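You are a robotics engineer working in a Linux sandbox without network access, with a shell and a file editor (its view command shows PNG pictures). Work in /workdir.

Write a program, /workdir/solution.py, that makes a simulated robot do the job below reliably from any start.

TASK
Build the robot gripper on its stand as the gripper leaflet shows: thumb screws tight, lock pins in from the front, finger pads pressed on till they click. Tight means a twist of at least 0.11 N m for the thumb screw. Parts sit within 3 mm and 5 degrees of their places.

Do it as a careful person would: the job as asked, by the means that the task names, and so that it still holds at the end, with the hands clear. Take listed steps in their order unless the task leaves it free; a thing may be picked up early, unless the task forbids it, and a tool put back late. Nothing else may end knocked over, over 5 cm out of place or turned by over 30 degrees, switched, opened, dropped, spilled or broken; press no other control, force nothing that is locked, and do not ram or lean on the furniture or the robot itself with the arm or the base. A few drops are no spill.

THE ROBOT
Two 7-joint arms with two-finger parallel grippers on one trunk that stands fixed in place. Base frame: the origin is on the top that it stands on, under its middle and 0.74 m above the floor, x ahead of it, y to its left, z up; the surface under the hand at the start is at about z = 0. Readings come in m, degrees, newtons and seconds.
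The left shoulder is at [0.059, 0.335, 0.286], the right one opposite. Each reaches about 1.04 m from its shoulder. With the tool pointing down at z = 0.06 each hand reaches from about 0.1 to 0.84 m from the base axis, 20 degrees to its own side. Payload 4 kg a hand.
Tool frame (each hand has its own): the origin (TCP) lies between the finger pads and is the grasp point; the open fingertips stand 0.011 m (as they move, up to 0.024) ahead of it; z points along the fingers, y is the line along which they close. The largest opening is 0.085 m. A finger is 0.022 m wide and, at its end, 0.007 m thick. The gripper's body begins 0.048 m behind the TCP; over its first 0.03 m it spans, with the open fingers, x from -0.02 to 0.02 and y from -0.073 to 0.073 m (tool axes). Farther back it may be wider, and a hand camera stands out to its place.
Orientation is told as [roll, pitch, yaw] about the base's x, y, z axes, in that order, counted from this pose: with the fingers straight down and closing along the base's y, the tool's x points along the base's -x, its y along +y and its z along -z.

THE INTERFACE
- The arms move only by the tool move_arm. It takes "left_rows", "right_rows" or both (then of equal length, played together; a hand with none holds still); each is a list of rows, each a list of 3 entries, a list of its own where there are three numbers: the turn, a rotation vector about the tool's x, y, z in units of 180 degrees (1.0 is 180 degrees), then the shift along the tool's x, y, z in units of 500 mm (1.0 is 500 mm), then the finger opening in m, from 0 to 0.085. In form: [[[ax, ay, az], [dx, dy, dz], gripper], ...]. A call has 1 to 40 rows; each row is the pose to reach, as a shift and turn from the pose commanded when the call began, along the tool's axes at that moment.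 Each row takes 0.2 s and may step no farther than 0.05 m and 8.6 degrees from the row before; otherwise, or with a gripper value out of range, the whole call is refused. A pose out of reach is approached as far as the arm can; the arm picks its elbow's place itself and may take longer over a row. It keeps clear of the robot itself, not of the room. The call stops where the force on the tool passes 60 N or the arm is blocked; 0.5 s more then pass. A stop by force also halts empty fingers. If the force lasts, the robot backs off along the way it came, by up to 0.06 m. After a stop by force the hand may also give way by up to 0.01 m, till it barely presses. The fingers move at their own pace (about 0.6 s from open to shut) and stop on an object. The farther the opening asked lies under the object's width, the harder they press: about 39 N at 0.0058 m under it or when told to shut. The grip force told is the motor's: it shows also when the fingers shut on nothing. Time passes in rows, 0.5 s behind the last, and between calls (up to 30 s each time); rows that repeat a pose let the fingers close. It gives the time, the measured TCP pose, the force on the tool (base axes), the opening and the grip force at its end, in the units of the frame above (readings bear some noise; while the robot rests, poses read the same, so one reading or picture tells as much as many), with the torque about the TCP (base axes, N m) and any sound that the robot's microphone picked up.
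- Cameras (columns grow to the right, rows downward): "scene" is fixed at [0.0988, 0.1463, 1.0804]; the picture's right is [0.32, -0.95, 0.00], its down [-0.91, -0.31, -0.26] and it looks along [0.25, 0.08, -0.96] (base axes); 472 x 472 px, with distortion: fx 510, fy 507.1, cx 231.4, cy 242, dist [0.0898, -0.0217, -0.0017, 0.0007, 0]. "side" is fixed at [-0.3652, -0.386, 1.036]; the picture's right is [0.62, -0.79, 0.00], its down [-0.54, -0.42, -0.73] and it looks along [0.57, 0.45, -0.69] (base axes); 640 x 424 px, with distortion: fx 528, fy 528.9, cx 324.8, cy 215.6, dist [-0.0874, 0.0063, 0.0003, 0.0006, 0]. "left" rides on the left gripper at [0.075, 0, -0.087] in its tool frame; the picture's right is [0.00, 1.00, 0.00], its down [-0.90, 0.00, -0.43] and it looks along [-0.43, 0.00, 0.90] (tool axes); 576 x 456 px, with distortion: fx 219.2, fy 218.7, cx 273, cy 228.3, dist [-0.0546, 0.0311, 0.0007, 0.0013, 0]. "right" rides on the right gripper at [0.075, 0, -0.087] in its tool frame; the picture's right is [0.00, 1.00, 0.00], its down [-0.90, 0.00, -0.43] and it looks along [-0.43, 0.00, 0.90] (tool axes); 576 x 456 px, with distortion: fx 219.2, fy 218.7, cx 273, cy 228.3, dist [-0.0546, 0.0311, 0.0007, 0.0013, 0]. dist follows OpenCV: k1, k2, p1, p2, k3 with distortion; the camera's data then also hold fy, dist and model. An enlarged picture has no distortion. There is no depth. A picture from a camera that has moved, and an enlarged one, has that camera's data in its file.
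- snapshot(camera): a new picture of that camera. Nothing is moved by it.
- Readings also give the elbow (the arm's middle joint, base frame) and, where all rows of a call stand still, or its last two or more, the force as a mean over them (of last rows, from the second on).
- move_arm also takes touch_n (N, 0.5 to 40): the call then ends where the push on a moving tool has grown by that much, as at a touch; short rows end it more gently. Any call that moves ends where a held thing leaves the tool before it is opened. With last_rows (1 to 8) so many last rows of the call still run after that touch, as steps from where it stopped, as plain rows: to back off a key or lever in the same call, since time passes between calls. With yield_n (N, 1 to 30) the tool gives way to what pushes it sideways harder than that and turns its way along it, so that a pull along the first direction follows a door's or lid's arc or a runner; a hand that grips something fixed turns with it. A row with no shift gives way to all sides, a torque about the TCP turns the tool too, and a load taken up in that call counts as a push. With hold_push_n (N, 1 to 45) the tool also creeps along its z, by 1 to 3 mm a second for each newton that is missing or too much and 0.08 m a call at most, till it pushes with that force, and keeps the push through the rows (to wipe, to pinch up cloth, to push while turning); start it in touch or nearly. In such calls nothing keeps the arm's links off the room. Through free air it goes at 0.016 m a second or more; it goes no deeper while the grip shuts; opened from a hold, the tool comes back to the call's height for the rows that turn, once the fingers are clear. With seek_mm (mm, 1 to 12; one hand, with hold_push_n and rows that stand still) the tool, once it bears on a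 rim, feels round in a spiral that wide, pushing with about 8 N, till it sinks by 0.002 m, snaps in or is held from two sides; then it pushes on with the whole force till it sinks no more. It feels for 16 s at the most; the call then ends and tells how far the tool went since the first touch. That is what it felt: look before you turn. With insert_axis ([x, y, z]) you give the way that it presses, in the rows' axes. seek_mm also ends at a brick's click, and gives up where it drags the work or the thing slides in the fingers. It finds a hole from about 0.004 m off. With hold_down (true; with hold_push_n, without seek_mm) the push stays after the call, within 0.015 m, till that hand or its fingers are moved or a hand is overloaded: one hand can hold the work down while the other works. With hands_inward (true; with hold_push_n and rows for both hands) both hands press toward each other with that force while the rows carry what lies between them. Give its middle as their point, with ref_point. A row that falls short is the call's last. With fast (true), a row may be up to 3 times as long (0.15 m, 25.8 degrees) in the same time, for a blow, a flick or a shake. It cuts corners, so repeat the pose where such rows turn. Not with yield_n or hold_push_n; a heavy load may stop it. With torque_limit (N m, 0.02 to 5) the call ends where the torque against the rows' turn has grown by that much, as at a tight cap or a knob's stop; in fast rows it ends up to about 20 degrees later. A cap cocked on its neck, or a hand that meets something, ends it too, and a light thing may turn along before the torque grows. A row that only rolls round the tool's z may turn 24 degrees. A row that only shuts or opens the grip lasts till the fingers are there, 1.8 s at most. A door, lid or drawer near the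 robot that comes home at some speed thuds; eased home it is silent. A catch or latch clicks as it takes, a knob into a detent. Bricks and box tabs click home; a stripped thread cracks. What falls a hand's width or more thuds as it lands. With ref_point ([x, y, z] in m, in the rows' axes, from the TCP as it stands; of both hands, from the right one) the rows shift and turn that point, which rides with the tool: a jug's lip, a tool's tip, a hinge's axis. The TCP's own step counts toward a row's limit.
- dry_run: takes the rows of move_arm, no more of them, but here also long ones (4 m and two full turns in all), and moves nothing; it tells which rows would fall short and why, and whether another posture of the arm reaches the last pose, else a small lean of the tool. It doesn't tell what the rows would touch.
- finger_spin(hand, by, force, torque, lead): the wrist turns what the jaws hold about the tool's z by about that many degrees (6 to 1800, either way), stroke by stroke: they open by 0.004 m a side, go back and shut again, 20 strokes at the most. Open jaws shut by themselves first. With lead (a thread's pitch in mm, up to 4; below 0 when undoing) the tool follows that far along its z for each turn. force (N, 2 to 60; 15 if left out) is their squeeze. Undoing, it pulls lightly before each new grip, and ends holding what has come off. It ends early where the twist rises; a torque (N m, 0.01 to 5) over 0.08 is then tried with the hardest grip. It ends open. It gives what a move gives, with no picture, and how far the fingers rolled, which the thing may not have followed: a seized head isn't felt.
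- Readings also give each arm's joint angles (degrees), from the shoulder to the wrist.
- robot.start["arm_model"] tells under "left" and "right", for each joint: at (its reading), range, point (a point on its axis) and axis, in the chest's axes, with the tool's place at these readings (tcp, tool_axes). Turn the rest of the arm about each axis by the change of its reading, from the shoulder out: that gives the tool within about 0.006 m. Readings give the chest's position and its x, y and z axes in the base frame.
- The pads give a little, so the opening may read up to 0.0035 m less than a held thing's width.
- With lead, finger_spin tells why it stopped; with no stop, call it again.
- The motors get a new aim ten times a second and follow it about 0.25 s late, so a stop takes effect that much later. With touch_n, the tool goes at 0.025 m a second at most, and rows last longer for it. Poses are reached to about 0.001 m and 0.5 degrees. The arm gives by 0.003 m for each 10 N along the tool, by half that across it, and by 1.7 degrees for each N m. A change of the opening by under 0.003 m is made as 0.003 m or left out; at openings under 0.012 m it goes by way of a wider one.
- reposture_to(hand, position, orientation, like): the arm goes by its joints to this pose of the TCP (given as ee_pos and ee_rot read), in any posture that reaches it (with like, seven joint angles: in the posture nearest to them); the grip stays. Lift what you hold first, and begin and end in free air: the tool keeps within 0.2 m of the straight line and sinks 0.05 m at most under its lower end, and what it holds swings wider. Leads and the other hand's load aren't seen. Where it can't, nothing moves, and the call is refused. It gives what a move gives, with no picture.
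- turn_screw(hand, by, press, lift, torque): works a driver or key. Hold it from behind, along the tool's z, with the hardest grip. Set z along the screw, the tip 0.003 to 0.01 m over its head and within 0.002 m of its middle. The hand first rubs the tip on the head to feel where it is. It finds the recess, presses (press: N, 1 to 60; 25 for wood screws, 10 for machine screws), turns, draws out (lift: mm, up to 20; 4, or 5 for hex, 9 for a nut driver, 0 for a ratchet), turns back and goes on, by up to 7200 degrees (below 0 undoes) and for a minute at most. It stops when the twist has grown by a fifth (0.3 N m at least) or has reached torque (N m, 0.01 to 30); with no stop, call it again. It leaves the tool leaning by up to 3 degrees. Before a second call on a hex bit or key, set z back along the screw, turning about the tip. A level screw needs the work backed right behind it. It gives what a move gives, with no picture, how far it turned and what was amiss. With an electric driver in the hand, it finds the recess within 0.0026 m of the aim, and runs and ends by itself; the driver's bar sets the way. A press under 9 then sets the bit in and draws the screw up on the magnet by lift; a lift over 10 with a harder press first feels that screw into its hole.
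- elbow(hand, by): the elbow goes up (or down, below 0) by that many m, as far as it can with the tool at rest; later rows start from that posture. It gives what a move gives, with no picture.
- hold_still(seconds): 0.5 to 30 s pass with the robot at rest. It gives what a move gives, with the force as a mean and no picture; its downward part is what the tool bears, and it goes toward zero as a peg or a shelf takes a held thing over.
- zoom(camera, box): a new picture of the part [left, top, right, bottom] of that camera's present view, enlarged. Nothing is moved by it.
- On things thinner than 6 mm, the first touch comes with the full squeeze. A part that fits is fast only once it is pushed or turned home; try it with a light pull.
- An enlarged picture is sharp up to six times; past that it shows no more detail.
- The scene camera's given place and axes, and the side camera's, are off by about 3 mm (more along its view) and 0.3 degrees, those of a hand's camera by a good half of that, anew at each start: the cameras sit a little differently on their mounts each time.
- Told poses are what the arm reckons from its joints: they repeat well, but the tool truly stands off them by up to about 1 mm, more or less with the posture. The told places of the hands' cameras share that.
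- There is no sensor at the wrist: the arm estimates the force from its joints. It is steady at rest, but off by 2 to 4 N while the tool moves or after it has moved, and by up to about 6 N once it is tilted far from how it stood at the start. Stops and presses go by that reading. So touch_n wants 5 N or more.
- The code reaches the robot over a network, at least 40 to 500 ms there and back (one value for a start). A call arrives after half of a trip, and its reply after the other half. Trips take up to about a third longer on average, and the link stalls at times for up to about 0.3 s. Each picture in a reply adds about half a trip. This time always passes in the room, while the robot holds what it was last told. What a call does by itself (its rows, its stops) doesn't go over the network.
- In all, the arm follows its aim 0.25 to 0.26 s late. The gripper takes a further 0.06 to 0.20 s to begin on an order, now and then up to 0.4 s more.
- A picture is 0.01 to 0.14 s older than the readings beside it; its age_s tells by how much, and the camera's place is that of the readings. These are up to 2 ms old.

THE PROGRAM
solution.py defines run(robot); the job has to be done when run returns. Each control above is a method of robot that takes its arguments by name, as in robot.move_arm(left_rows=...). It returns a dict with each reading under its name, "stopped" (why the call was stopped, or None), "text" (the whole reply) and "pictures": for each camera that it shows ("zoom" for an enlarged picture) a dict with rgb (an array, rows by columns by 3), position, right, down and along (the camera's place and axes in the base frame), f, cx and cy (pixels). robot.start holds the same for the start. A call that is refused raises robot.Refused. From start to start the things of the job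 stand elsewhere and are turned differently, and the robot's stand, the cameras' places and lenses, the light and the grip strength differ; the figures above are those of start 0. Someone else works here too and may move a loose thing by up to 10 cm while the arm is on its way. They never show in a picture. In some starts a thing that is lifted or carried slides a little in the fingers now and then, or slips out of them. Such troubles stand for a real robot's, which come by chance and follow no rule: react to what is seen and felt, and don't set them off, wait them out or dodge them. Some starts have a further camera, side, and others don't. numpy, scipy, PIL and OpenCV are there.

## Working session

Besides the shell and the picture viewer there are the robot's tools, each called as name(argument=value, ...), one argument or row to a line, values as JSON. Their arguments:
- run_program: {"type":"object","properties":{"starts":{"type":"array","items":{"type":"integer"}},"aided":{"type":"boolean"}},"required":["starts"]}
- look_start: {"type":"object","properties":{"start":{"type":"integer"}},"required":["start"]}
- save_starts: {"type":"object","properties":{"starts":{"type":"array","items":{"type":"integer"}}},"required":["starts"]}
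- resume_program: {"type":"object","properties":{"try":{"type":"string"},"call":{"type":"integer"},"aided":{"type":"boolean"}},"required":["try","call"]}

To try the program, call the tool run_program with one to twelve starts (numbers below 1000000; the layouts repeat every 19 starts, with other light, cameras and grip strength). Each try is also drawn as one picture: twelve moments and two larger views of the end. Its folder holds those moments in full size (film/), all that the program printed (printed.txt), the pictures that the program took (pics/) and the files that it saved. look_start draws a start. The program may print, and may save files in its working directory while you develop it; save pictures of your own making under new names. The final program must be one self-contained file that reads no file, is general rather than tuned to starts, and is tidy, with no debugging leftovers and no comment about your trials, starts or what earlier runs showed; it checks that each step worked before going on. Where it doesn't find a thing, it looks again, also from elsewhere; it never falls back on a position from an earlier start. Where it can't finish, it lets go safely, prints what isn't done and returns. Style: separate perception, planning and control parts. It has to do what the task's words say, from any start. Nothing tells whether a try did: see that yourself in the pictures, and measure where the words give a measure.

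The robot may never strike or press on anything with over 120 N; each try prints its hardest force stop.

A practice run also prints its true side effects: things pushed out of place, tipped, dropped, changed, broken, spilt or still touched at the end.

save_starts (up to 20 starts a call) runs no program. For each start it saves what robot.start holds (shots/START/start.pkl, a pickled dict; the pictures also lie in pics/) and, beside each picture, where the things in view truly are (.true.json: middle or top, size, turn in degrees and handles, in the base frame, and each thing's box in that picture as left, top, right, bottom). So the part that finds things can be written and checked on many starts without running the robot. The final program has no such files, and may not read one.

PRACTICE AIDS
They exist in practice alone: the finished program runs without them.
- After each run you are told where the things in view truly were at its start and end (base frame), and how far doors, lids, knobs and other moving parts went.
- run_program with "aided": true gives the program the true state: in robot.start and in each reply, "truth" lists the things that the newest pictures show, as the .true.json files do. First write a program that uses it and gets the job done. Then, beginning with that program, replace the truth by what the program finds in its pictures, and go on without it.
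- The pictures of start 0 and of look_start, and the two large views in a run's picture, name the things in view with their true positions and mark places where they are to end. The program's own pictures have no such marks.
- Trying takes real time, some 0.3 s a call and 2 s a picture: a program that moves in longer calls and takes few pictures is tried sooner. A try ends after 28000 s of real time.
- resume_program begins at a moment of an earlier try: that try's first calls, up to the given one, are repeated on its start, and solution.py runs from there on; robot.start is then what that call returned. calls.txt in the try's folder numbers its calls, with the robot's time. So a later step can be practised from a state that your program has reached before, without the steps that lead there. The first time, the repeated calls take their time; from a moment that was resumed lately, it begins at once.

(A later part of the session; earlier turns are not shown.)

View /workdir/runs/038_start76/film.png

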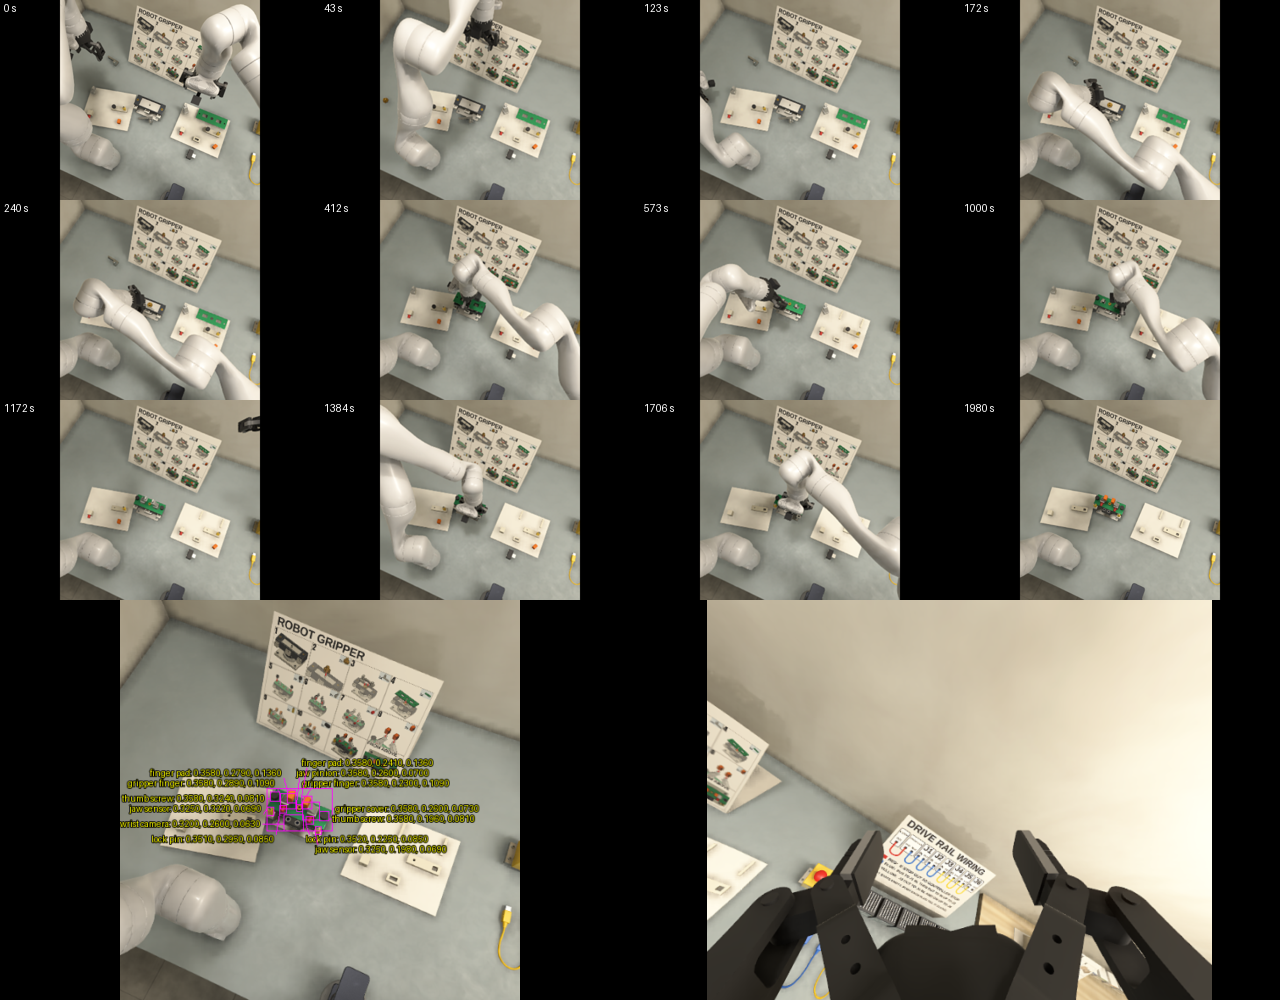

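run_program(
  starts=[84,86,87,88,89,92,93,99],
)

```text
start 84: the program ran to its end; ended at 1825 s after 798 calls; force stops 0; side effects: none; picture: runs/039_start84/film.png
truly, at the start (base frame, m): jaw rack middle [0.139, 0.2, 0.018], turned 163.0 degrees; gripper finger middle [0.399, 0.391, 0.042], turned -31.0 degrees; lock pin middle [0.294, 0.363, 0.026], turned -88.0 degrees; jaw sensor middle [0.357, 0.204, 0.033], turned -88.0 degrees; jaw rack middle [0.166, -0.213, 0.018], turned -138.0 degrees; gripper finger middle [0.448, -0.114, 0.042], turned -99.0 degrees; lock pin middle [0.324, -0.109, 0.026], turned -99.0 degrees; jaw sensor middle [0.353, -0.277, 0.033], turned -99.0 degrees; jaw pinion middle [0.195, 0.277, 0.012], turned -104.0 degrees; gripper cover middle [0.424, -0.238, 0.019], turned -99.0 degrees; wrist camera middle [0.264, -0.332, 0.01], turned 107.0 degrees; finger pad middle [0.29, 0.214, 0.019], turned -88.0 degrees; thumb screw middle [0.293, 0.255, 0.026], turned -14.0 degrees; finger pad middle [0.29, -0.255, 0.019], turned -99.0 degrees; thumb screw middle [0.361, -0.226, 0.027], turned 81.0 degrees; gripper leaflet middle [0.632, 0.165, 0.133], turned -91.0 degrees
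truly, at the end (base frame, m): jaw rack middle [0.352, 0.068, 0.076], turned -90.0 degrees; gripper finger middle [0.358, 0.032, 0.109], turned 90.0 degrees; lock pin middle [0.352, 0.026, 0.085], turned -91.0 degrees; jaw sensor middle [0.325, 0.122, 0.069], turned 90.0 degrees; jaw rack middle [0.365, 0.053, 0.076], turned 90.0 degrees; gripper finger middle [0.358, 0.09, 0.109], turned -90.0 degrees; lock pin middle [0.351, 0.095, 0.085], turned -90.0 degrees; jaw sensor middle [0.325, -0.002, 0.069], turned -90.0 degrees; jaw pinion middle [0.358, 0.06, 0.07], turned -180.0 degrees; gripper cover middle [0.358, 0.06, 0.073], turned 90.0 degrees; wrist camera middle [0.32, 0.06, 0.063], turned -90.0 degrees; finger pad middle [0.358, 0.08, 0.136], turned 90.0 degrees; thumb screw middle [0.358, 0.124, 0.081], turned -23.0 degrees; finger pad middle [0.358, 0.042, 0.136], turned -90.0 degrees; thumb screw middle [0.358, -0.004, 0.081], turned 64.0 degrees
Trying again: the right hand was stopped on its way out (stopped in row 2 (right hand): the held thing left the tool).
Looking again: the pinion has slipped out of the fingers.
Looking again: the pinion isn't where it was.
Looking again: the thumb screw didn't stay where it was laid.
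The gripper is built.
calls 798 cpu 232

start 86: the program ran to its end; ended at 1717 s after 867 calls; force stops 0; side effects: none; picture: runs/039_start86/film.png
truly, at the start (base frame, m): jaw rack middle [0.346, 0.494, 0.018], turned 132.0 degrees; gripper finger middle [0.402, 0.365, 0.042], turned 29.0 degrees; lock pin middle [0.286, 0.374, 0.026], turned -90.0 degrees; jaw sensor middle [0.342, 0.213, 0.033], turned -90.0 degrees; jaw rack middle [0.281, 0.141, 0.018], turned 174.0 degrees; gripper finger middle [0.268, 0.014, 0.042], turned -68.0 degrees; lock pin middle [0.159, -0.048, 0.026], turned -68.0 degrees; jaw sensor middle [0.272, -0.175, 0.033], turned -68.0 degrees; jaw pinion middle [0.23, 0.276, 0.017], turned 131.0 degrees; gripper cover middle [0.312, -0.105, 0.019], turned -68.0 degrees; wrist camera middle [0.262, 0.069, 0.01], turned 0.0 degrees; finger pad middle [0.289, 0.209, 0.019], turned 88.0 degrees; thumb screw middle [0.342, 0.265, 0.027], turned 90.0 degrees; finger pad middle [0.207, -0.189, 0.019], turned -68.0 degrees; thumb screw middle [0.253, -0.127, 0.027], turned 112.0 degrees; gripper leaflet middle [0.594, -0.064, 0.133], turned -93.0 degrees
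truly, at the end (base frame, m): jaw rack middle [0.365, 0.052, 0.076], turned 90.0 degrees; gripper finger middle [0.358, 0.031, 0.109], turned 90.0 degrees; lock pin middle [0.352, 0.025, 0.085], turned -91.0 degrees; jaw sensor middle [0.325, 0.122, 0.069], turned 90.0 degrees; jaw rack middle [0.352, 0.068, 0.076], turned -90.0 degrees; gripper finger middle [0.358, 0.089, 0.109], turned -90.0 degrees; lock pin middle [0.352, 0.095, 0.085], turned -92.0 degrees; jaw sensor middle [0.325, -0.002, 0.069], turned -90.0 degrees; jaw pinion middle [0.358, 0.06, 0.07], turned 0.0 degrees; gripper cover middle [0.358, 0.06, 0.073], turned -90.0 degrees; wrist camera middle [0.32, 0.06, 0.063], turned -90.0 degrees; finger pad middle [0.358, 0.079, 0.136], turned -90.0 degrees; thumb screw middle [0.358, 0.124, 0.081], turned -39.0 degrees; finger pad middle [0.358, 0.041, 0.136], turned -90.0 degrees; thumb screw middle [0.358, -0.004, 0.081], turned 115.0 degrees
Looking again: the finger pad isn't where it was.
Trying again: the left arm was stopped on its way (stopped (left hand): the held thing left the tool).
Looking again: the sensor has slipped out of the fingers.
Trying again: the right hand didn't get where it should (None).
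Looking again: the sensor didn't stay where it was laid.
The gripper is built.
calls 867 cpu 217

start 87: the program ran to its end; ended at 1843 s after 848 calls; force stops 0; side effects: none; picture: runs/039_start87/film.png
truly, at the start (base frame, m): jaw rack middle [0.271, 0.126, 0.024], turned 96.0 degrees; gripper finger middle [0.39, 0.346, 0.042], turned -67.0 degrees; lock pin middle [0.276, 0.342, 0.026], turned -89.0 degrees; jaw sensor middle [0.335, 0.182, 0.033], turned -89.0 degrees; jaw rack middle [0.156, 0.024, 0.018], turned 29.0 degrees; gripper finger middle [0.446, -0.129, 0.042], turned -95.0 degrees; lock pin middle [0.321, -0.133, 0.026], turned -95.0 degrees; jaw sensor middle [0.362, -0.298, 0.033], turned -95.0 degrees; jaw pinion middle [0.473, 0.28, 0.012], turned 91.0 degrees; gripper cover middle [0.43, -0.255, 0.019], turned -95.0 degrees; wrist camera middle [0.271, -0.02, 0.01], turned 88.0 degrees; finger pad middle [0.269, 0.192, 0.019], turned -89.0 degrees; thumb screw middle [0.334, 0.234, 0.027], turned 91.0 degrees; finger pad middle [0.297, -0.28, 0.019], turned -95.0 degrees; thumb screw middle [0.366, -0.247, 0.027], turned 85.0 degrees; left parts board middle [0.33, 0.263, 0.018], turned -89.0 degrees
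truly, at the end (base frame, m): jaw rack middle [0.352, 0.069, 0.076], turned -90.0 degrees; gripper finger middle [0.359, 0.03, 0.109], turned 90.0 degrees; lock pin middle [0.352, 0.024, 0.085], turned -89.0 degrees; jaw sensor middle [0.325, 0.122, 0.069], turned -90.0 degrees; jaw rack middle [0.365, 0.051, 0.076], turned 90.0 degrees; gripper finger middle [0.359, 0.089, 0.109], turned -90.0 degrees; lock pin middle [0.352, 0.096, 0.085], turned -91.0 degrees; jaw sensor middle [0.325, -0.002, 0.069], turned -90.0 degrees; jaw pinion middle [0.358, 0.06, 0.07], turned -4.0 degrees; gripper cover middle [0.358, 0.06, 0.073], turned -90.0 degrees; wrist camera middle [0.32, 0.06, 0.063], turned -90.0 degrees; finger pad middle [0.359, 0.079, 0.136], turned 89.0 degrees; thumb screw middle [0.358, 0.124, 0.081], turned -20.0 degrees; finger pad middle [0.359, 0.04, 0.136], turned -90.0 degrees; thumb screw middle [0.358, -0.004, 0.081], turned 145.0 degrees
Looking again: the rack isn't where it was.
Trying again: the left hand was stopped on its way out (stopped in row 2 (left hand): the held thing left the tool).
Looking again: the rack has slipped out of the fingers.
The gripper is built.
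calls 848 cpu 212

start 88: the program ran to its end; ended at 1656 s after 793 calls; force stops 0; side effects: none; picture: runs/039_start88/film.png
truly, at the start (base frame, m): jaw rack middle [0.284, 0.43, 0.023], turned 95.0 degrees; gripper finger middle [0.379, 0.615, 0.042], turned -118.0 degrees; lock pin middle [0.262, 0.66, 0.026], turned -118.0 degrees; jaw sensor middle [0.235, 0.492, 0.033], turned -118.0 degrees; jaw rack middle [0.394, -0.084, 0.018], turned 129.0 degrees; gripper finger middle [0.367, 0.191, 0.042], turned -16.0 degrees; lock pin middle [0.259, 0.196, 0.026], turned -101.0 degrees; jaw sensor middle [0.283, 0.027, 0.033], turned -101.0 degrees; jaw pinion middle [0.199, 0.289, 0.012], turned -6.0 degrees; gripper cover middle [0.356, 0.064, 0.019], turned -101.0 degrees; wrist camera middle [0.479, 0.061, 0.01], turned -55.0 degrees; finger pad middle [0.163, 0.53, 0.019], turned -30.0 degrees; thumb screw middle [0.26, 0.538, 0.027], turned 62.0 degrees; finger pad middle [0.221, 0.052, 0.019], turned -101.0 degrees; thumb screw middle [0.293, 0.078, 0.027], turned 79.0 degrees; right parts board middle [0.295, 0.108, 0.018], turned -101.0 degrees
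truly, at the end (base frame, m): jaw rack middle [0.352, 0.318, 0.076], turned -90.0 degrees; gripper finger middle [0.359, 0.282, 0.109], turned 90.0 degrees; lock pin middle [0.352, 0.275, 0.085], turned -90.0 degrees; jaw sensor middle [0.325, 0.372, 0.069], turned 90.0 degrees; jaw rack middle [0.365, 0.303, 0.076], turned 90.0 degrees; gripper finger middle [0.359, 0.34, 0.109], turned -90.0 degrees; lock pin middle [0.352, 0.346, 0.085], turned -93.0 degrees; jaw sensor middle [0.325, 0.248, 0.069], turned 90.0 degrees; jaw pinion middle [0.358, 0.31, 0.07], turned -30.0 degrees; gripper cover middle [0.358, 0.31, 0.073], turned -90.0 degrees; wrist camera middle [0.32, 0.31, 0.063], turned -90.0 degrees; finger pad middle [0.359, 0.33, 0.136], turned -90.0 degrees; thumb screw middle [0.358, 0.374, 0.081], turned 154.0 degrees; finger pad middle [0.359, 0.292, 0.136], turned 90.0 degrees; thumb screw middle [0.358, 0.246, 0.081], turned 144.0 degrees
Looking again: the wrist camera isn't where it was.
The gripper is built.
calls 793 cpu 212

start 89: the program ran to its end; ended at 1514 s after 789 calls; force stops 0; side effects: none; picture: runs/039_start89/film.png
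truly, at the start (base frame, m): jaw rack middle [0.374, 0.624, 0.018], turned 92.0 degrees; gripper finger middle [0.427, 0.481, 0.042], turned -126.0 degrees; lock pin middle [0.32, 0.506, 0.026], turned -93.0 degrees; jaw sensor middle [0.367, 0.342, 0.033], turned -93.0 degrees; jaw rack middle [0.439, 0.214, 0.022], turned -153.0 degrees; gripper finger middle [0.246, 0.062, 0.042], turned 21.0 degrees; lock pin middle [0.174, -0.003, 0.026], turned -57.0 degrees; jaw sensor middle [0.308, -0.108, 0.033], turned -57.0 degrees; jaw pinion middle [0.186, 0.275, 0.012], turned 14.0 degrees; gripper cover middle [0.335, -0.031, 0.019], turned -57.0 degrees; wrist camera middle [0.213, 0.123, 0.01], turned 30.0 degrees; finger pad middle [0.302, 0.358, 0.019], turned -93.0 degrees; thumb screw middle [0.37, 0.394, 0.027], turned 87.0 degrees; finger pad middle [0.246, -0.134, 0.019], turned -57.0 degrees; thumb screw middle [0.28, -0.064, 0.027], turned 123.0 degrees; right parts board middle [0.26, -0.041, 0.018], turned -57.0 degrees
truly, at the end (base frame, m): jaw rack middle [0.365, 0.203, 0.076], turned 90.0 degrees; gripper finger middle [0.359, 0.182, 0.109], turned 90.0 degrees; lock pin middle [0.351, 0.246, 0.085], turned -90.0 degrees; jaw sensor middle [0.325, 0.272, 0.069], turned -90.0 degrees; jaw rack middle [0.351, 0.219, 0.076], turned -90.0 degrees; gripper finger middle [0.358, 0.24, 0.109], turned -90.0 degrees; lock pin middle [0.352, 0.176, 0.085], turned -90.0 degrees; jaw sensor middle [0.325, 0.148, 0.069], turned 90.0 degrees; jaw pinion middle [0.358, 0.21, 0.07], turned 0.0 degrees; gripper cover middle [0.358, 0.21, 0.073], turned -90.0 degrees; wrist camera middle [0.32, 0.21, 0.063], turned -90.0 degrees; finger pad middle [0.358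, 0.231, 0.137], turned 90.0 degrees; thumb screw middle [0.358, 0.274, 0.081], turned -111.0 degrees; finger pad middle [0.359, 0.192, 0.136], turned -90.0 degrees; thumb screw middle [0.358, 0.146, 0.081], turned 70.0 degrees
The gripper is built.
calls 789 cpu 202

start 92: the program ran to its end; ended at 1613 s after 775 calls; force stops 0; side effects: none; picture: runs/039_start92/film.png
truly, at the start (base frame, m): jaw rack middle [0.322, 0.12, 0.026], turned -87.0 degrees; gripper finger middle [0.277, 0.202, 0.042], turned -77.0 degrees; lock pin middle [0.16, 0.159, 0.026], turned -77.0 degrees; jaw sensor middle [0.251, 0.015, 0.033], turned -77.0 degrees; jaw rack middle [0.511, -0.38, 0.018], turned -104.0 degrees; gripper finger middle [0.42, -0.271, 0.042], turned -89.0 degrees; lock pin middle [0.296, -0.288, 0.026], turned -89.0 degrees; jaw sensor middle [0.353, -0.448, 0.033], turned -89.0 degrees; jaw pinion middle [0.265, -0.099, 0.012], turned 116.0 degrees; gripper cover middle [0.417, -0.398, 0.019], turned -89.0 degrees; wrist camera middle [0.17, -0.17, 0.01], turned -127.0 degrees; finger pad middle [0.184, 0.012, 0.019], turned -77.0 degrees; thumb screw middle [0.239, 0.066, 0.027], turned 103.0 degrees; finger pad middle [0.287, -0.437, 0.019], turned -89.0 degrees; thumb screw middle [0.334, -0.393, 0.026], turned 152.0 degrees; gripper leaflet middle [0.618, -0.037, 0.133], turned -80.0 degrees
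truly, at the end (base frame, m): jaw rack middle [0.352, -0.131, 0.076], turned -90.0 degrees; gripper finger middle [0.359, -0.168, 0.109], turned 90.0 degrees; lock pin middle [0.352, -0.174, 0.085], turned -90.0 degrees; jaw sensor middle [0.325, -0.078, 0.069], turned 90.0 degrees; jaw rack middle [0.365, -0.147, 0.076], turned 90.0 degrees; gripper finger middle [0.359, -0.111, 0.109], turned -90.0 degrees; lock pin middle [0.352, -0.105, 0.085], turned -89.0 degrees; jaw sensor middle [0.325, -0.202, 0.069], turned 90.0 degrees; jaw pinion middle [0.358, -0.14, 0.07], turned 120.0 degrees; gripper cover middle [0.358, -0.14, 0.073], turned -90.0 degrees; wrist camera middle [0.32, -0.14, 0.063], turned -90.0 degrees; finger pad middle [0.359, -0.121, 0.136], turned 90.0 degrees; thumb screw middle [0.358, -0.076, 0.081], turned -43.0 degrees; finger pad middle [0.359, -0.158, 0.136], turned 90.0 degrees; thumb screw middle [0.358, -0.204, 0.081], turned -108.0 degrees
The gripper is built.
calls 775 cpu 218

start 93: the program ran to its end; ended at 1576 s after 784 calls; force stops 0; side effects: none; picture: runs/039_start93/film.png
truly, at the start (base frame, m): jaw rack middle [0.46, 0.596, 0.026], turned -125.0 degrees; gripper finger middle [0.452, 0.669, 0.042], turned 161.0 degrees; lock pin middle [0.339, 0.699, 0.026], turned -98.0 degrees; jaw sensor middle [0.371, 0.531, 0.033], turned -98.0 degrees; jaw rack middle [0.14, 0.419, 0.018], turned -108.0 degrees; gripper finger middle [0.438, 0.217, 0.042], turned -97.0 degrees; lock pin middle [0.313, 0.217, 0.026], turned -97.0 degrees; jaw sensor middle [0.348, 0.05, 0.033], turned -97.0 degrees; jaw pinion middle [0.282, 0.718, 0.016], turned 105.0 degrees; gripper cover middle [0.418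, 0.092, 0.019], turned -97.0 degrees; wrist camera middle [0.17, 0.118, 0.01], turned 8.0 degrees; finger pad middle [0.307, 0.553, 0.019], turned -98.0 degrees; thumb screw middle [0.396, 0.563, 0.026], turned -163.0 degrees; finger pad middle [0.287, 0.081, 0.019], turned 70.0 degrees; thumb screw middle [0.355, 0.102, 0.027], turned 83.0 degrees; right parts board middle [0.354, 0.132, 0.018], turned -97.0 degrees
truly, at the end (base frame, m): jaw rack middle [0.352, 0.418, 0.076], turned -90.0 degrees; gripper finger middle [0.359, 0.382, 0.109], turned 90.0 degrees; lock pin middle [0.352, 0.376, 0.085], turned -90.0 degrees; jaw sensor middle [0.325, 0.472, 0.069], turned -90.0 degrees; jaw rack middle [0.365, 0.403, 0.076], turned 90.0 degrees; gripper finger middle [0.358, 0.44, 0.109], turned -90.0 degrees; lock pin middle [0.352, 0.445, 0.085], turned -90.0 degrees; jaw sensor middle [0.325, 0.348, 0.069], turned 90.0 degrees; jaw pinion middle [0.358, 0.41, 0.07], turned 150.0 degrees; gripper cover middle [0.359, 0.41, 0.073], turned -90.0 degrees; wrist camera middle [0.32, 0.41, 0.063], turned -90.0 degrees; finger pad middle [0.358, 0.431, 0.137], turned 89.0 degrees; thumb screw middle [0.358, 0.474, 0.081], turned -96.0 degrees; finger pad middle [0.359, 0.392, 0.136], turned -90.0 degrees; thumb screw middle [0.358, 0.346, 0.081], turned 140.0 degrees
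The gripper is built.
calls 784 cpu 206

start 99: the program ran to its end; ended at 1727 s after 827 calls; force stops 0; side effects: none; picture: runs/039_start99/film.png
truly, at the start (base frame, m): jaw rack middle [0.05, 0.551, 0.018], turned -120.0 degrees; gripper finger middle [0.36, 0.64, 0.042], turned -90.0 degrees; lock pin middle [0.236, 0.624, 0.026], turned -90.0 degrees; jaw sensor middle [0.292, 0.463, 0.033], turned -90.0 degrees; jaw rack middle [0.254, -0.106, 0.018], turned 130.0 degrees; gripper finger middle [0.353, 0.208, 0.042], turned -27.0 degrees; lock pin middle [0.249, 0.169, 0.026], turned -85.0 degrees; jaw sensor middle [0.318, 0.013, 0.033], turned -85.0 degrees; jaw pinion middle [0.499, 0.545, 0.012], turned 63.0 degrees; gripper cover middle [0.378, 0.068, 0.019], turned -85.0 degrees; wrist camera middle [0.361, 0.384, 0.016], turned -134.0 degrees; finger pad middle [0.226, 0.475, 0.019], turned -90.0 degrees; thumb screw middle [0.241, 0.597, 0.018], turned 147.0 degrees; finger pad middle [0.265, 0.035, 0.019], turned -127.0 degrees; thumb screw middle [0.314, 0.065, 0.027], turned 95.0 degrees; right parts board middle [0.307, 0.095, 0.018], turned -85.0 degrees
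truly, at the end (base frame, m): jaw rack middle [0.302, 0.319, 0.076], turned -90.0 degrees; gripper finger middle [0.309, 0.282, 0.109], turned 90.0 degrees; lock pin middle [0.302, 0.276, 0.085], turned -90.0 degrees; jaw sensor middle [0.275, 0.372, 0.069], turned -90.0 degrees; jaw rack middle [0.315, 0.303, 0.076], turned 90.0 degrees; gripper finger middle [0.308, 0.34, 0.109], turned -90.0 degrees; lock pin middle [0.302, 0.345, 0.085], turned -90.0 degrees; jaw sensor middle [0.275, 0.248, 0.069], turned -90.0 degrees; jaw pinion middle [0.308, 0.31, 0.07], turned -31.0 degrees; gripper cover middle [0.308, 0.31, 0.073], turned -90.0 degrees; wrist camera middle [0.27, 0.31, 0.063], turned -90.0 degrees; finger pad middle [0.308, 0.33, 0.136], turned -90.0 degrees; thumb screw middle [0.308, 0.374, 0.081], turned -93.0 degrees; finger pad middle [0.309, 0.292, 0.136], turned -90.0 degrees; thumb screw middle [0.308, 0.246, 0.081], turned 135.0 degrees
The gripper is built.
calls 827 cpu 219
```

```bash
cd /workdir; cat dev/m50_job.py
```

```text
from m42_handle import *
# ---8<---
# ============================================================================
# The job
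# ============================================================================


class Job:
    """The leaflet's steps, one part after the other."""

    ATTEMPTS = 9

    def __init__(self, robot):
        self.shop = Workshop(robot)
        self.scene = self.shop.scene
        self.transfers = Transfers(self.shop.motions, self.scene)
        self.handling, self.astray = None, []

    def prepare(self):
        self.shop.find_stand()
        self.shop.take_stock()

    def next_part(self, kind, seat):
        for yaw in (180, 90):
            if not self.scene.loose(kind):
                self.shop.take_stock(yaw)
        if not self.scene.loose(kind):
            raise Unfinished(f"no {kind.name} is found")
        return min(self.scene.loose(kind), key=lambda part: np.linalg.norm(part.middle - seat.pose[:3, 3]))

    def deliver(self, visit=None, stop=None):
        """Leaves the held part in a seat or holder, planning anew if it slides; failing that, on the bench.

        Gives the seat or holder that it is in.
        """
        handling, part, hand = self.handling, self.handling.part, self.handling.arm.hand
        for _ in range(3 if stop else 0):
            if not handling.suits(visit):
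                visit = handling.seen and self.transfers.seat_site(part, stop, handling.grip).best_visit([hand], False)
            if not visit:
                break
            handling.carry(visit)
            views = handling.put_in(stop) if handling.suits(visit) else None
            if views:
                if not stop.push and not self.scene.remeasure(part, views):
                    raise Lost(part, "didn't stay in its holder")
                return stop
        if stop:
            raise Trouble(f"the {part.kind.name} doesn't go in")
        for _ in range(2):
            if not (visit and handling.suits(visit)):
                visit = self.transfers.set_aside(part, hand, handling.grip, visit)
            handling.carry(visit)
            if handling.suits(visit) or not handling.seen:
                break
        handling.lay_down()
        return None

    def move_on(self, part, seat, shunned):
        """Takes a part one leg on its way; true if that leg ends in its seat."""
        taking, leaving, stop = self.transfers.plan(part, seat, self.shop.in_use, shunned)
        self.handling = Handling(self.shop, part, taking)
        self.handling.take()
        return self.deliver(leaving, stop) is seat

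    def let_go(self):
        """Puts down what a hand still holds, and lifts the hands clear."""
        handling = self.handling
        if handling and handling.aloft:
            handling.check_width()
            handling.arm.rise()
            self.deliver()
        elif handling and handling.held is not None:
            handling.release()
        self.handling = None
        self.shop.lift_hands()

    def recover(self):
        """Clears up after trouble: empties the hands and looks for the parts that have gone astray."""
        self.let_go()
        while self.astray:
            self.shop.find_again(self.astray.pop())

    def standing_out(self, part, number):
        """How far a part stands out of its seat, by a look from two sides; a rack in the wrong tooth counts so too."""
        misfit = self.scene.misfit(part, number, self.shop.look_at_assembly())
        note("misfit", misfit)
        if misfit is None:
            raise Lost(part, "isn't seen in its seat")
        if part.kind is PINION:
            self.scene.slide_jaws(self.scene.closed + np.radians(heading(misfit[:3, 0])) * PITCH_RADIUS)
        if part.kind is RACK and number == 0:
            self.scene.slide_jaws(self.scene.closed + misfit[0, 3])
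        elif part.kind is RACK and abs(misfit[0, 3]) > 0.0032:
            return abs(misfit[0, 3])
        return misfit[2, 3] + part.kind.shape.radius * np.radians(max(0.0, angle(misfit[:3, 2], Z) - 2))

    def secure(self, part, number, tolerance):
        """Checks a part that has been put in, and tightens it if it is a screw; true if it is home."""
        proud = self.standing_out(part, number)
        if part.kind is SCREW and proud < SCREW.falls + 0.0025:
            if not tighten(self.shop, self.scene.seat(SCREW, number)):
                return False
            proud = self.standing_out(part, number)
        home = proud < tolerance or (part.clicked and proud < 0.003)
        if home:
            part.number, part.pose = number, self.scene.home(part.kind, number)
        return home

    def persist(self, step, attempts):
        """Tries a step till it tells that it is done, clearing up after each trouble; false if it never does.

        The step gets the number of the attempt and the tool's poses at which something went wrong.
        """
        shunned = []
        for attempt in range(attempts):
            try:
                self.recover()
                if step(attempt, shunned):
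                    return True
            except Lost as lost:
                print(f"Looking again: {lost}.")
                self.astray += [lost.part] * (lost.part.number is None)
            except Trouble as trouble:
                print(f"Trying again: {trouble}.")
                shunned += [self.handling.visit.tool] if self.handling else []
        return False

    def fit_part(self, kind, number):
        def step(attempt, shunned):
            seat = self.scene.seat(kind, number)
            part, tolerance = self.next_part(kind, seat), 0.0018 if attempt < 4 else 0.0025
            return ((seat.holds(part) and self.secure(part, number, tolerance))
                    or (self.move_on(part, seat, shunned) and self.secure(part, number, tolerance)))

        if not self.persist(step, self.ATTEMPTS):
            raise Unfinished(f"the {kind.name} couldn't be fitted")

    def centre_jaws(self, tolerance):
        """Slides the jaws back to their places, if they have left them."""
        def step(attempt, shunned):
            note("closed", self.scene.closed)
            if abs(self.scene.closed) < tolerance:
                return True
            handles = [self.scene.fitted(PAD, n) or self.scene.fitted(FINGER, n) or self.scene.fitted(RACK, n)
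                       for n in (attempt % 2, 1 - attempt % 2)]
            for part in filter(None, handles):
                slide = self.scene.closed + np.sign(self.scene.closed) * BACKLASH / 2
                visit = self.transfers.nudge(part, -slide * part.pose[:3, 0])
                if visit:
                    self.handling = Handling(self.shop, part, visit)
                    self.handling.nudge()
                    self.scene.slide_jaws(0.0)
                    self.shop.look_at_assembly()
                    return False
            return True

        self.persist(step, 4)

    def undone(self):
        """The (kind, number) pairs of the seats that are still empty, in the leaflet's order."""
        return [(kind, number) for kind in STEPS for number in range(len(kind.seats))
                if not self.scene.fitted(kind, number)]

    def inspect(self):
        """Looks the gripper over; a part that has come out of its seat counts as loose again."""
        def step(*_):
            views = self.shop.look_at_assembly()
            for part in self.scene.parts:
                if part.kind in (PIN, PAD, SENSOR, CAMERA):
                    misfit = self.scene.misfit(part, part.number, views)
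                    part.number = None if misfit is None or misfit[2, 3] > 0.003 else part.number
            return True

        self.persist(step, 3)

    def build(self):
        for _ in range(2):
            for kind, number in self.undone():
                self.fit_part(kind, number)
                if kind is not PINION:
                    self.centre_jaws(0.002)
            self.centre_jaws(0.0007)
            self.inspect()
            if not self.undone():
                return

    def withdraw(self):
        """Lets go of everything and takes both hands well clear."""
        def step(*_):
            for arm in self.shop.arms.values():
                self.shop.park(arm)
            return True

        self.astray = []
        self.persist(step, 4)

    def work(self):
        """Does the job; whatever ends it, the hands let go and withdraw, and what is left undone is told."""
        try:
            self.prepare()
            self.build()
        except Exception as reason:
            print(f"Giving up: {reason} ({type(reason).__name__}).")
        self.withdraw()
        names = [kind.name for kind, _ in self.undone()]
        print(f"Not done: {', '.join(names)}." if names else "The gripper is built.")


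def run(robot):
    Job(robot).work()
```

```bash
cd /workdir; cat dev/m42_handle.py
```

```text
from m41_hands import *
# ---8<---
class Handling:
    """One part's trip in one hand: taking it, carrying it, and laying it down or putting it in.

    held is the part's pose in the tool's frame for as long as the fingers have it, and hold a picture of that;
    seen tells whether the last picture bore it out, aloft whether the part touches nothing else.
    """

    def __init__(self, shop, part, visit):
        self.shop, self.scene, self.part, self.kind = shop, shop.scene, part, part.kind
        self.arm, self.visit, self.held, self.width = shop.arms[visit.hand], visit, None, None
        self.hold, self.seen, self.aloft = None, True, False

    @property
    def grip(self):
        return Grips([(inverse(self.held), self.visit.width, 0)])

    @property
    def load(self):
        return self.kind.load(self.held)

    def _view_past(self, shape, T):
        return self.arm.view_of(shape, T, held=[(self.kind.shape, self.held)])

    def _picture(self):
        T = self.arm.pose @ self.held
        return Hold(self.kind.shape, self.held, self.arm.view_of(self.kind.shape, T, 0.006), self.arm.pose,
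                    self.scene.near(T[:3, 3], self.kind.shape.radius + 0.12, [self.part]))

    def _approach(self):
        """Brings the open fingers round the part, measuring it on the way."""
        arm, part, visit = self.arm, self.part, self.visit
        self.shop.bring(visit.hand, visit.empty_path()[1], visit.posture)
        arm.set_opening(visit.opening)
        likeness, planned, views = inverse(part.pose) @ visit.part_pose, part.pose, []

        def look():
            views.append(arm.view_of(self.kind.shape, part.pose, 0.008))
            if not self.scene.remeasure(part, views):
                raise Lost(part, "isn't where it was")
            visit.part_pose = part.pose @ likeness

        if arm.has_in_sight(part.middle):
            look()
        arm.move(visit.empty_path()[0])
        look()
        distance, degrees = apart(planned, part.pose)
        if distance > 0.006 or degrees > 12:
            raise Trouble(f"the {self.kind.name} lies otherwise than planned for")
        arm.move(visit.tool @ pose((0, 0, -0.03)))
        arm.move(visit.tool, step=0.004, touch_n=8)
        look()
        arm.move(visit.tool)

    def _close(self, opening=0.0):
        self.arm.set_opening(opening)
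        self.width = self.arm.width
        if not -0.004 < self.width - self.visit.width < 0.002:
            self.held = None
            raise Lost(self.part, "isn't between the fingers as planned")
        if self.held is None:
            self.held = centred(inverse(self.arm.pose) @ self.visit.part_pose, self.visit.grip, self.visit.width)
            self.hold = self._picture()

    def _draw_out(self):
        """Draws a pin out of its block in a light grip, watching that it doesn't bind and drag the loose board."""
        arm, start, way = self.arm, self.visit.tool, self.visit.way[0]
        mouth = self.scene.holder_of(self.part).pose[:3, 3]
        self._close(self.visit.width - 1.2 * MM)
        arm.try_move(shifted(start, way / 2), step=0.003)
        if self.scene.board_drag(mouth, arm.view(Arm.WHOLE), way / 2) > 0.008:
            arm.try_move(start, step=0.003, touch_n=8)
            self.check_width()
            raise Trouble(f"the {self.kind.name} binds in its holder")
        if not any(arm.try_move(shifted(start, way), step=0.003) for _ in range(3)):
            raise Trouble(f"the {self.kind.name} doesn't come out of its holder")
        self._close()

    def take(self):
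        self._approach()
        if self.kind is PIN and self.scene.holder_of(self.part):
            self._draw_out()
        else:
            self._close()
            if not self.arm.try_move(*[shifted(self.visit.tool, offset) for offset in self.visit.way],
                                     step=0.006, touch_n=25):
                self.check_width()
                self.arm.try_move(self.visit.tool, step=0.003, touch_n=10)
                raise Trouble(f"the {self.kind.name} doesn't come free")
        self.aloft = True
        self.check_hold(refine=True)
        self.arm.rise(self.visit.height)

    def nudge(self):
        """Grips a fitted part, slides it along the visit's way and lets go."""
        arm, visit = self.arm, self.visit
        self.shop.bring(visit.hand, visit.empty_path()[1], visit.posture)
        arm.set_opening(visit.opening)
        arm.move(visit.empty_path()[0])
        seen = arm.view_of(SEAT_FRAME, self.part.pose)
        visit.part_pose = seen.camera @ inverse(self.scene.anchored(seen).camera) @ visit.part_pose
        arm.move(visit.tool @ pose((0, 0, -0.03)))
        arm.move(visit.tool, step=0.004, touch_n=8)
        arm.set_opening(0)
        arm.try_move(shifted(arm.aim, visit.way[0]), step=0.001, touch_n=15)
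        self._back_off()

    def check_width(self):
        self.part.pose = self.arm.pose @ self.held
        if self.arm.width < min(self.width - 0.004, 0.004) or "left the tool" in str(self.arm.reading["stopped"]):
            self.held, self.aloft = None, False
            raise Lost(self.part, "has slipped out of the fingers")

    def check_hold(self, refine=False):
        """Makes sure that the part is still in the fingers, and measures it anew if it has slid."""
        self.check_width()
        hold = self._picture()
        unmoved = hold.matches(self.hold)
        self.seen = unmoved or hold.follow(self.hold)
        if unmoved and refine:
            hold.refine()
        if self.seen and (refine or not unmoved):
            self.hold, self.held, self.part.pose = hold, hold.held, hold.pose

    def suits(self, visit):
        """Whether the part sits in the fingers as a visit was planned for."""
        distance, degrees = apart(inverse(self.held), visit.grip)
        return self.seen and distance < 2 * MM and degrees < 4

    def carry(self, visit):
        self.visit = visit
        self.shop.motions.furnish(self.scene, [self.part])
        self.shop.bring(visit.hand, visit.loaded_path()[-1], visit.posture, self.load)
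        self.check_hold()

    def tool_for(self, T, height=0.0):
        """The pose of the tool that brings the part to a pose, or to some height along that pose's z."""
        return T @ pose((0, 0, height)) @ inverse(self.held)

    def _back_off(self):
        """Opens the fingers and draws them back and up; gives pictures of the part as it is left."""
        self.arm.set_opening(self.visit.opening)
        views = [self.arm.view_of(self.kind.shape, self.part.pose)]
        back = self.arm.aim @ pose((0, 0, -Visit.BACK))
        self.arm.leave(self.arm.aim @ pose((0, 0, -0.02)), step=0.01)
        self.arm.leave(back)
        views.append(self.arm.view_of(self.kind.shape, self.part.pose, 0.008))
        self.arm.rise()
        return views

    def release(self):
        self.part.pose, self.held, self.aloft = self.arm.pose @ self.held, None, False
        return self._back_off()

    def lay_down(self):
        """Sets the carried part down on the bench, feeling for it."""
        low = shifted(self.visit.tool, -0.002 * Z)
        self.arm.move(shifted(low, (0.02 + self.kind.shape.radius) * Z))
        self.check_hold()
        if self.arm.try_move(shifted(low, 0.008 * Z), step=0.003, touch_n=8):
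            self.arm.try_move(low, step=0.0012, touch_n=5)
        self.aloft = False
        self.check_width()
        if not self.scene.remeasure(self.part, self.release(), 4 * MM):
            raise Lost(self.part, "didn't stay where it was laid")

    def _short_of(self, goal):
        """How far the part still is from a pose, along the way in."""
        return float(((self.arm.pose @ self.held)[:3, 3] - goal[:3, 3]) @ goal[:3, 2])

    def _back_out(self, goal, height):
        self.arm.leave(shifted(self.arm.aim, goal[:3, 2] * (height - self._short_of(goal))), step=0.003)

    def _offer(self, goal, *heights):
        """Moves the lined-up part from one height over a pose to the next, till it meets a light force."""
        if len(heights) > 1:
            self.arm.try_move(self.tool_for(goal, heights[0]))
        self.arm.try_move(self.tool_for(goal, heights[-1]), step=0.0015, touch_n=6)
        note("touch", self._short_of(goal), inverse(goal) @ self.arm.pose @ self.held)

    def _probe(self, goal, offsets):
        """Finds the mouth of a seat by straight touches side by side, and takes the part on in.

        A look tells a part that has gone in from one that has given way in the fingers.
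        """
        mouth = self.kind.travel
        for aside in (shifted(goal, offset) for offset in offsets):
            self._offer(aside, mouth + 0.002, mouth - 0.0065)
            entered = self._short_of(goal) < mouth - 0.0035
            if not entered:
                self._back_out(goal, mouth + 0.002)
            self.check_hold()
            if not self.suits(self.visit):
                break
            if entered:
                self._offer(aside, -0.001)
                return True
        return False

    def _ease_in(self, goal):
        """Lets a pin that binds halfway straighten itself in its hole, and pushes it on."""
        self.check_width()
        self.arm.set_opening(self.visit.opening)
        self.arm.set_opening(0)
        self.arm.press(-goal[:3, 2], 2 * self.kind.push)
        note("eased", self._short_of(goal))

    def _insert(self, goal, push):
        """Puts the lined-up part in; true if it went all the way."""
        kind, arm, snaps = self.kind, self.arm, self.arm.snaps
        if kind is PIN:
            ring = [turn(goal[:3, 2], degrees) @ Z * 1.7 * MM for degrees in (180, 60, 300, 0, 120, 240)]
            entered = self._probe(goal, [0 * Z, *ring])
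        elif kind is COVER:
            entered = self._probe(goal, np.outer([0, -1.4, 1.4, -2.8, 2.8], goal[:3, 1] * MM))
        else:
            self._offer(goal, kind.travel + 0.002, -0.001)
            entered = True
        nearly_home = kind.falls + kind.snaps + 0.003
        if entered and kind is not PIN and self._short_of(goal) > nearly_home:
            arm.seek(-goal[:3, 2], 8)
            note("seek", self._short_of(goal), inverse(goal) @ arm.pose @ self.held)
            entered = self._short_of(goal) < nearly_home
        if entered and push > 8 and arm.snaps == snaps:
            arm.press(-goal[:3, 2], push)
            note("push", self._short_of(goal), inverse(goal) @ arm.pose @ self.held)
        if kind is PIN and 0.002 < self._short_of(goal) < kind.travel - 0.009:
            self._ease_in(goal)
        self.part.clicked = arm.snaps > snaps
        self.check_width()
        note("end", self._short_of(goal), inverse(goal) @ arm.pose @ self.held)
        return self.part.clicked or (entered and self._short_of(goal) < kind.falls + 0.003)

    def _views_from_beside(self, seat):
        """Pictures of a seat that the held part hides, from a step to either side."""
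        over, views = self.arm.aim @ pose((0, 0, -0.015)), []
        for aside in (over @ pose((0, y, 0)) for y in (0.075, -0.075)):
            if self.shop.motions.allows(self.arm.hand, self.arm.posture, aside, self.arm.width, self.load):
                self.arm.move(over, aside)
                views.append(self._view_past(seat.shape, seat.base))
        self.arm.move(over)
        return views

    def put_in(self, seat):
        """Puts the carried part into a seat or holder, measuring both just before it.

        Gives pictures of the part as it is left; None if it is back up in the air instead.
        """
        likeness = inverse(seat.pose) @ self.visit.part_pose @ pose((0, 0, -self.kind.falls))
        clear, hidden = self.kind.travel + 0.006, self.kind is COVER
        if hidden:
            self.arm.move(self.tool_for(seat.pose @ likeness, clear + 0.005))
        views = self._views_from_beside(seat) if hidden else [self._view_past(SEAT_FRAME, seat.pose)]
        self.scene.measure_seat(seat, views, [self.part])
        self.arm.move(self.tool_for(seat.pose @ likeness, clear))
        self.check_hold()
        if self.suits(self.visit):
            if not hidden:
                self.scene.measure_seat(seat, [*views, self._view_past(SEAT_FRAME, seat.pose)], [self.part])
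            self.aloft = False
            if self._insert(seat.pose @ likeness, seat.push):
                return self.release()
            self._back_out(seat.pose @ likeness, clear)
            self.aloft = True
        self.arm.rise()
        self.check_hold()
        return None


def tighten(shop, seat):
    """Turns a screw that stands in its hole till it is tight, holding it high to keep off the rack's post."""
    grip = pose((0, 0, 0.0295 + fingertip(0.02)), TOOL_DOWN)
    tools = [seat.pose @ pose(rotation=turn(Z, yaw)) @ grip for yaw in range(0, 360, 30)]
    shop.motions.furnish(shop.scene)
    hand, tool, posture = shop.motions.reach(shop.postures, tools)
    arm, offset = shop.bring(hand, cruising(tool), posture), inverse(seat.pose) @ tool
    arm.set_opening(0.03)
    views = [arm.view_of(SEAT_FRAME, seat.pose)]
    arm.move(shifted(tool, 0.04 * Z))
    shop.scene.measure_seat(seat, views + [arm.view_of(SEAT_FRAME, seat.pose)])
    tight = False
    for _ in range(6):
        arm.move(pose((seat.pose @ offset)[:3, 3], arm.aim[:3, :3]), step=0.005, touch_n=10)
        tight = "rose to the torque" in arm.spin(720, lead=0.7, torque=0.18)
        if tight:
            break
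    arm.rise()
    return tight


def centred(held, grip, width):
    """A part's pose in the tool's frame once the pads have closed on it and squared it up."""
    pivot = np.array([0, 0, fingertip(width) - 0.006])
    spin = Rotation.align_vectors([Y], [held[:3, :3] @ grip[:3, 1]])[0].as_matrix()
    T = pose(pivot + spin @ (held[:3, 3] - pivot), spin @ held[:3, :3])
    return shifted(T, -Y * (T @ grip)[1, 3])
```

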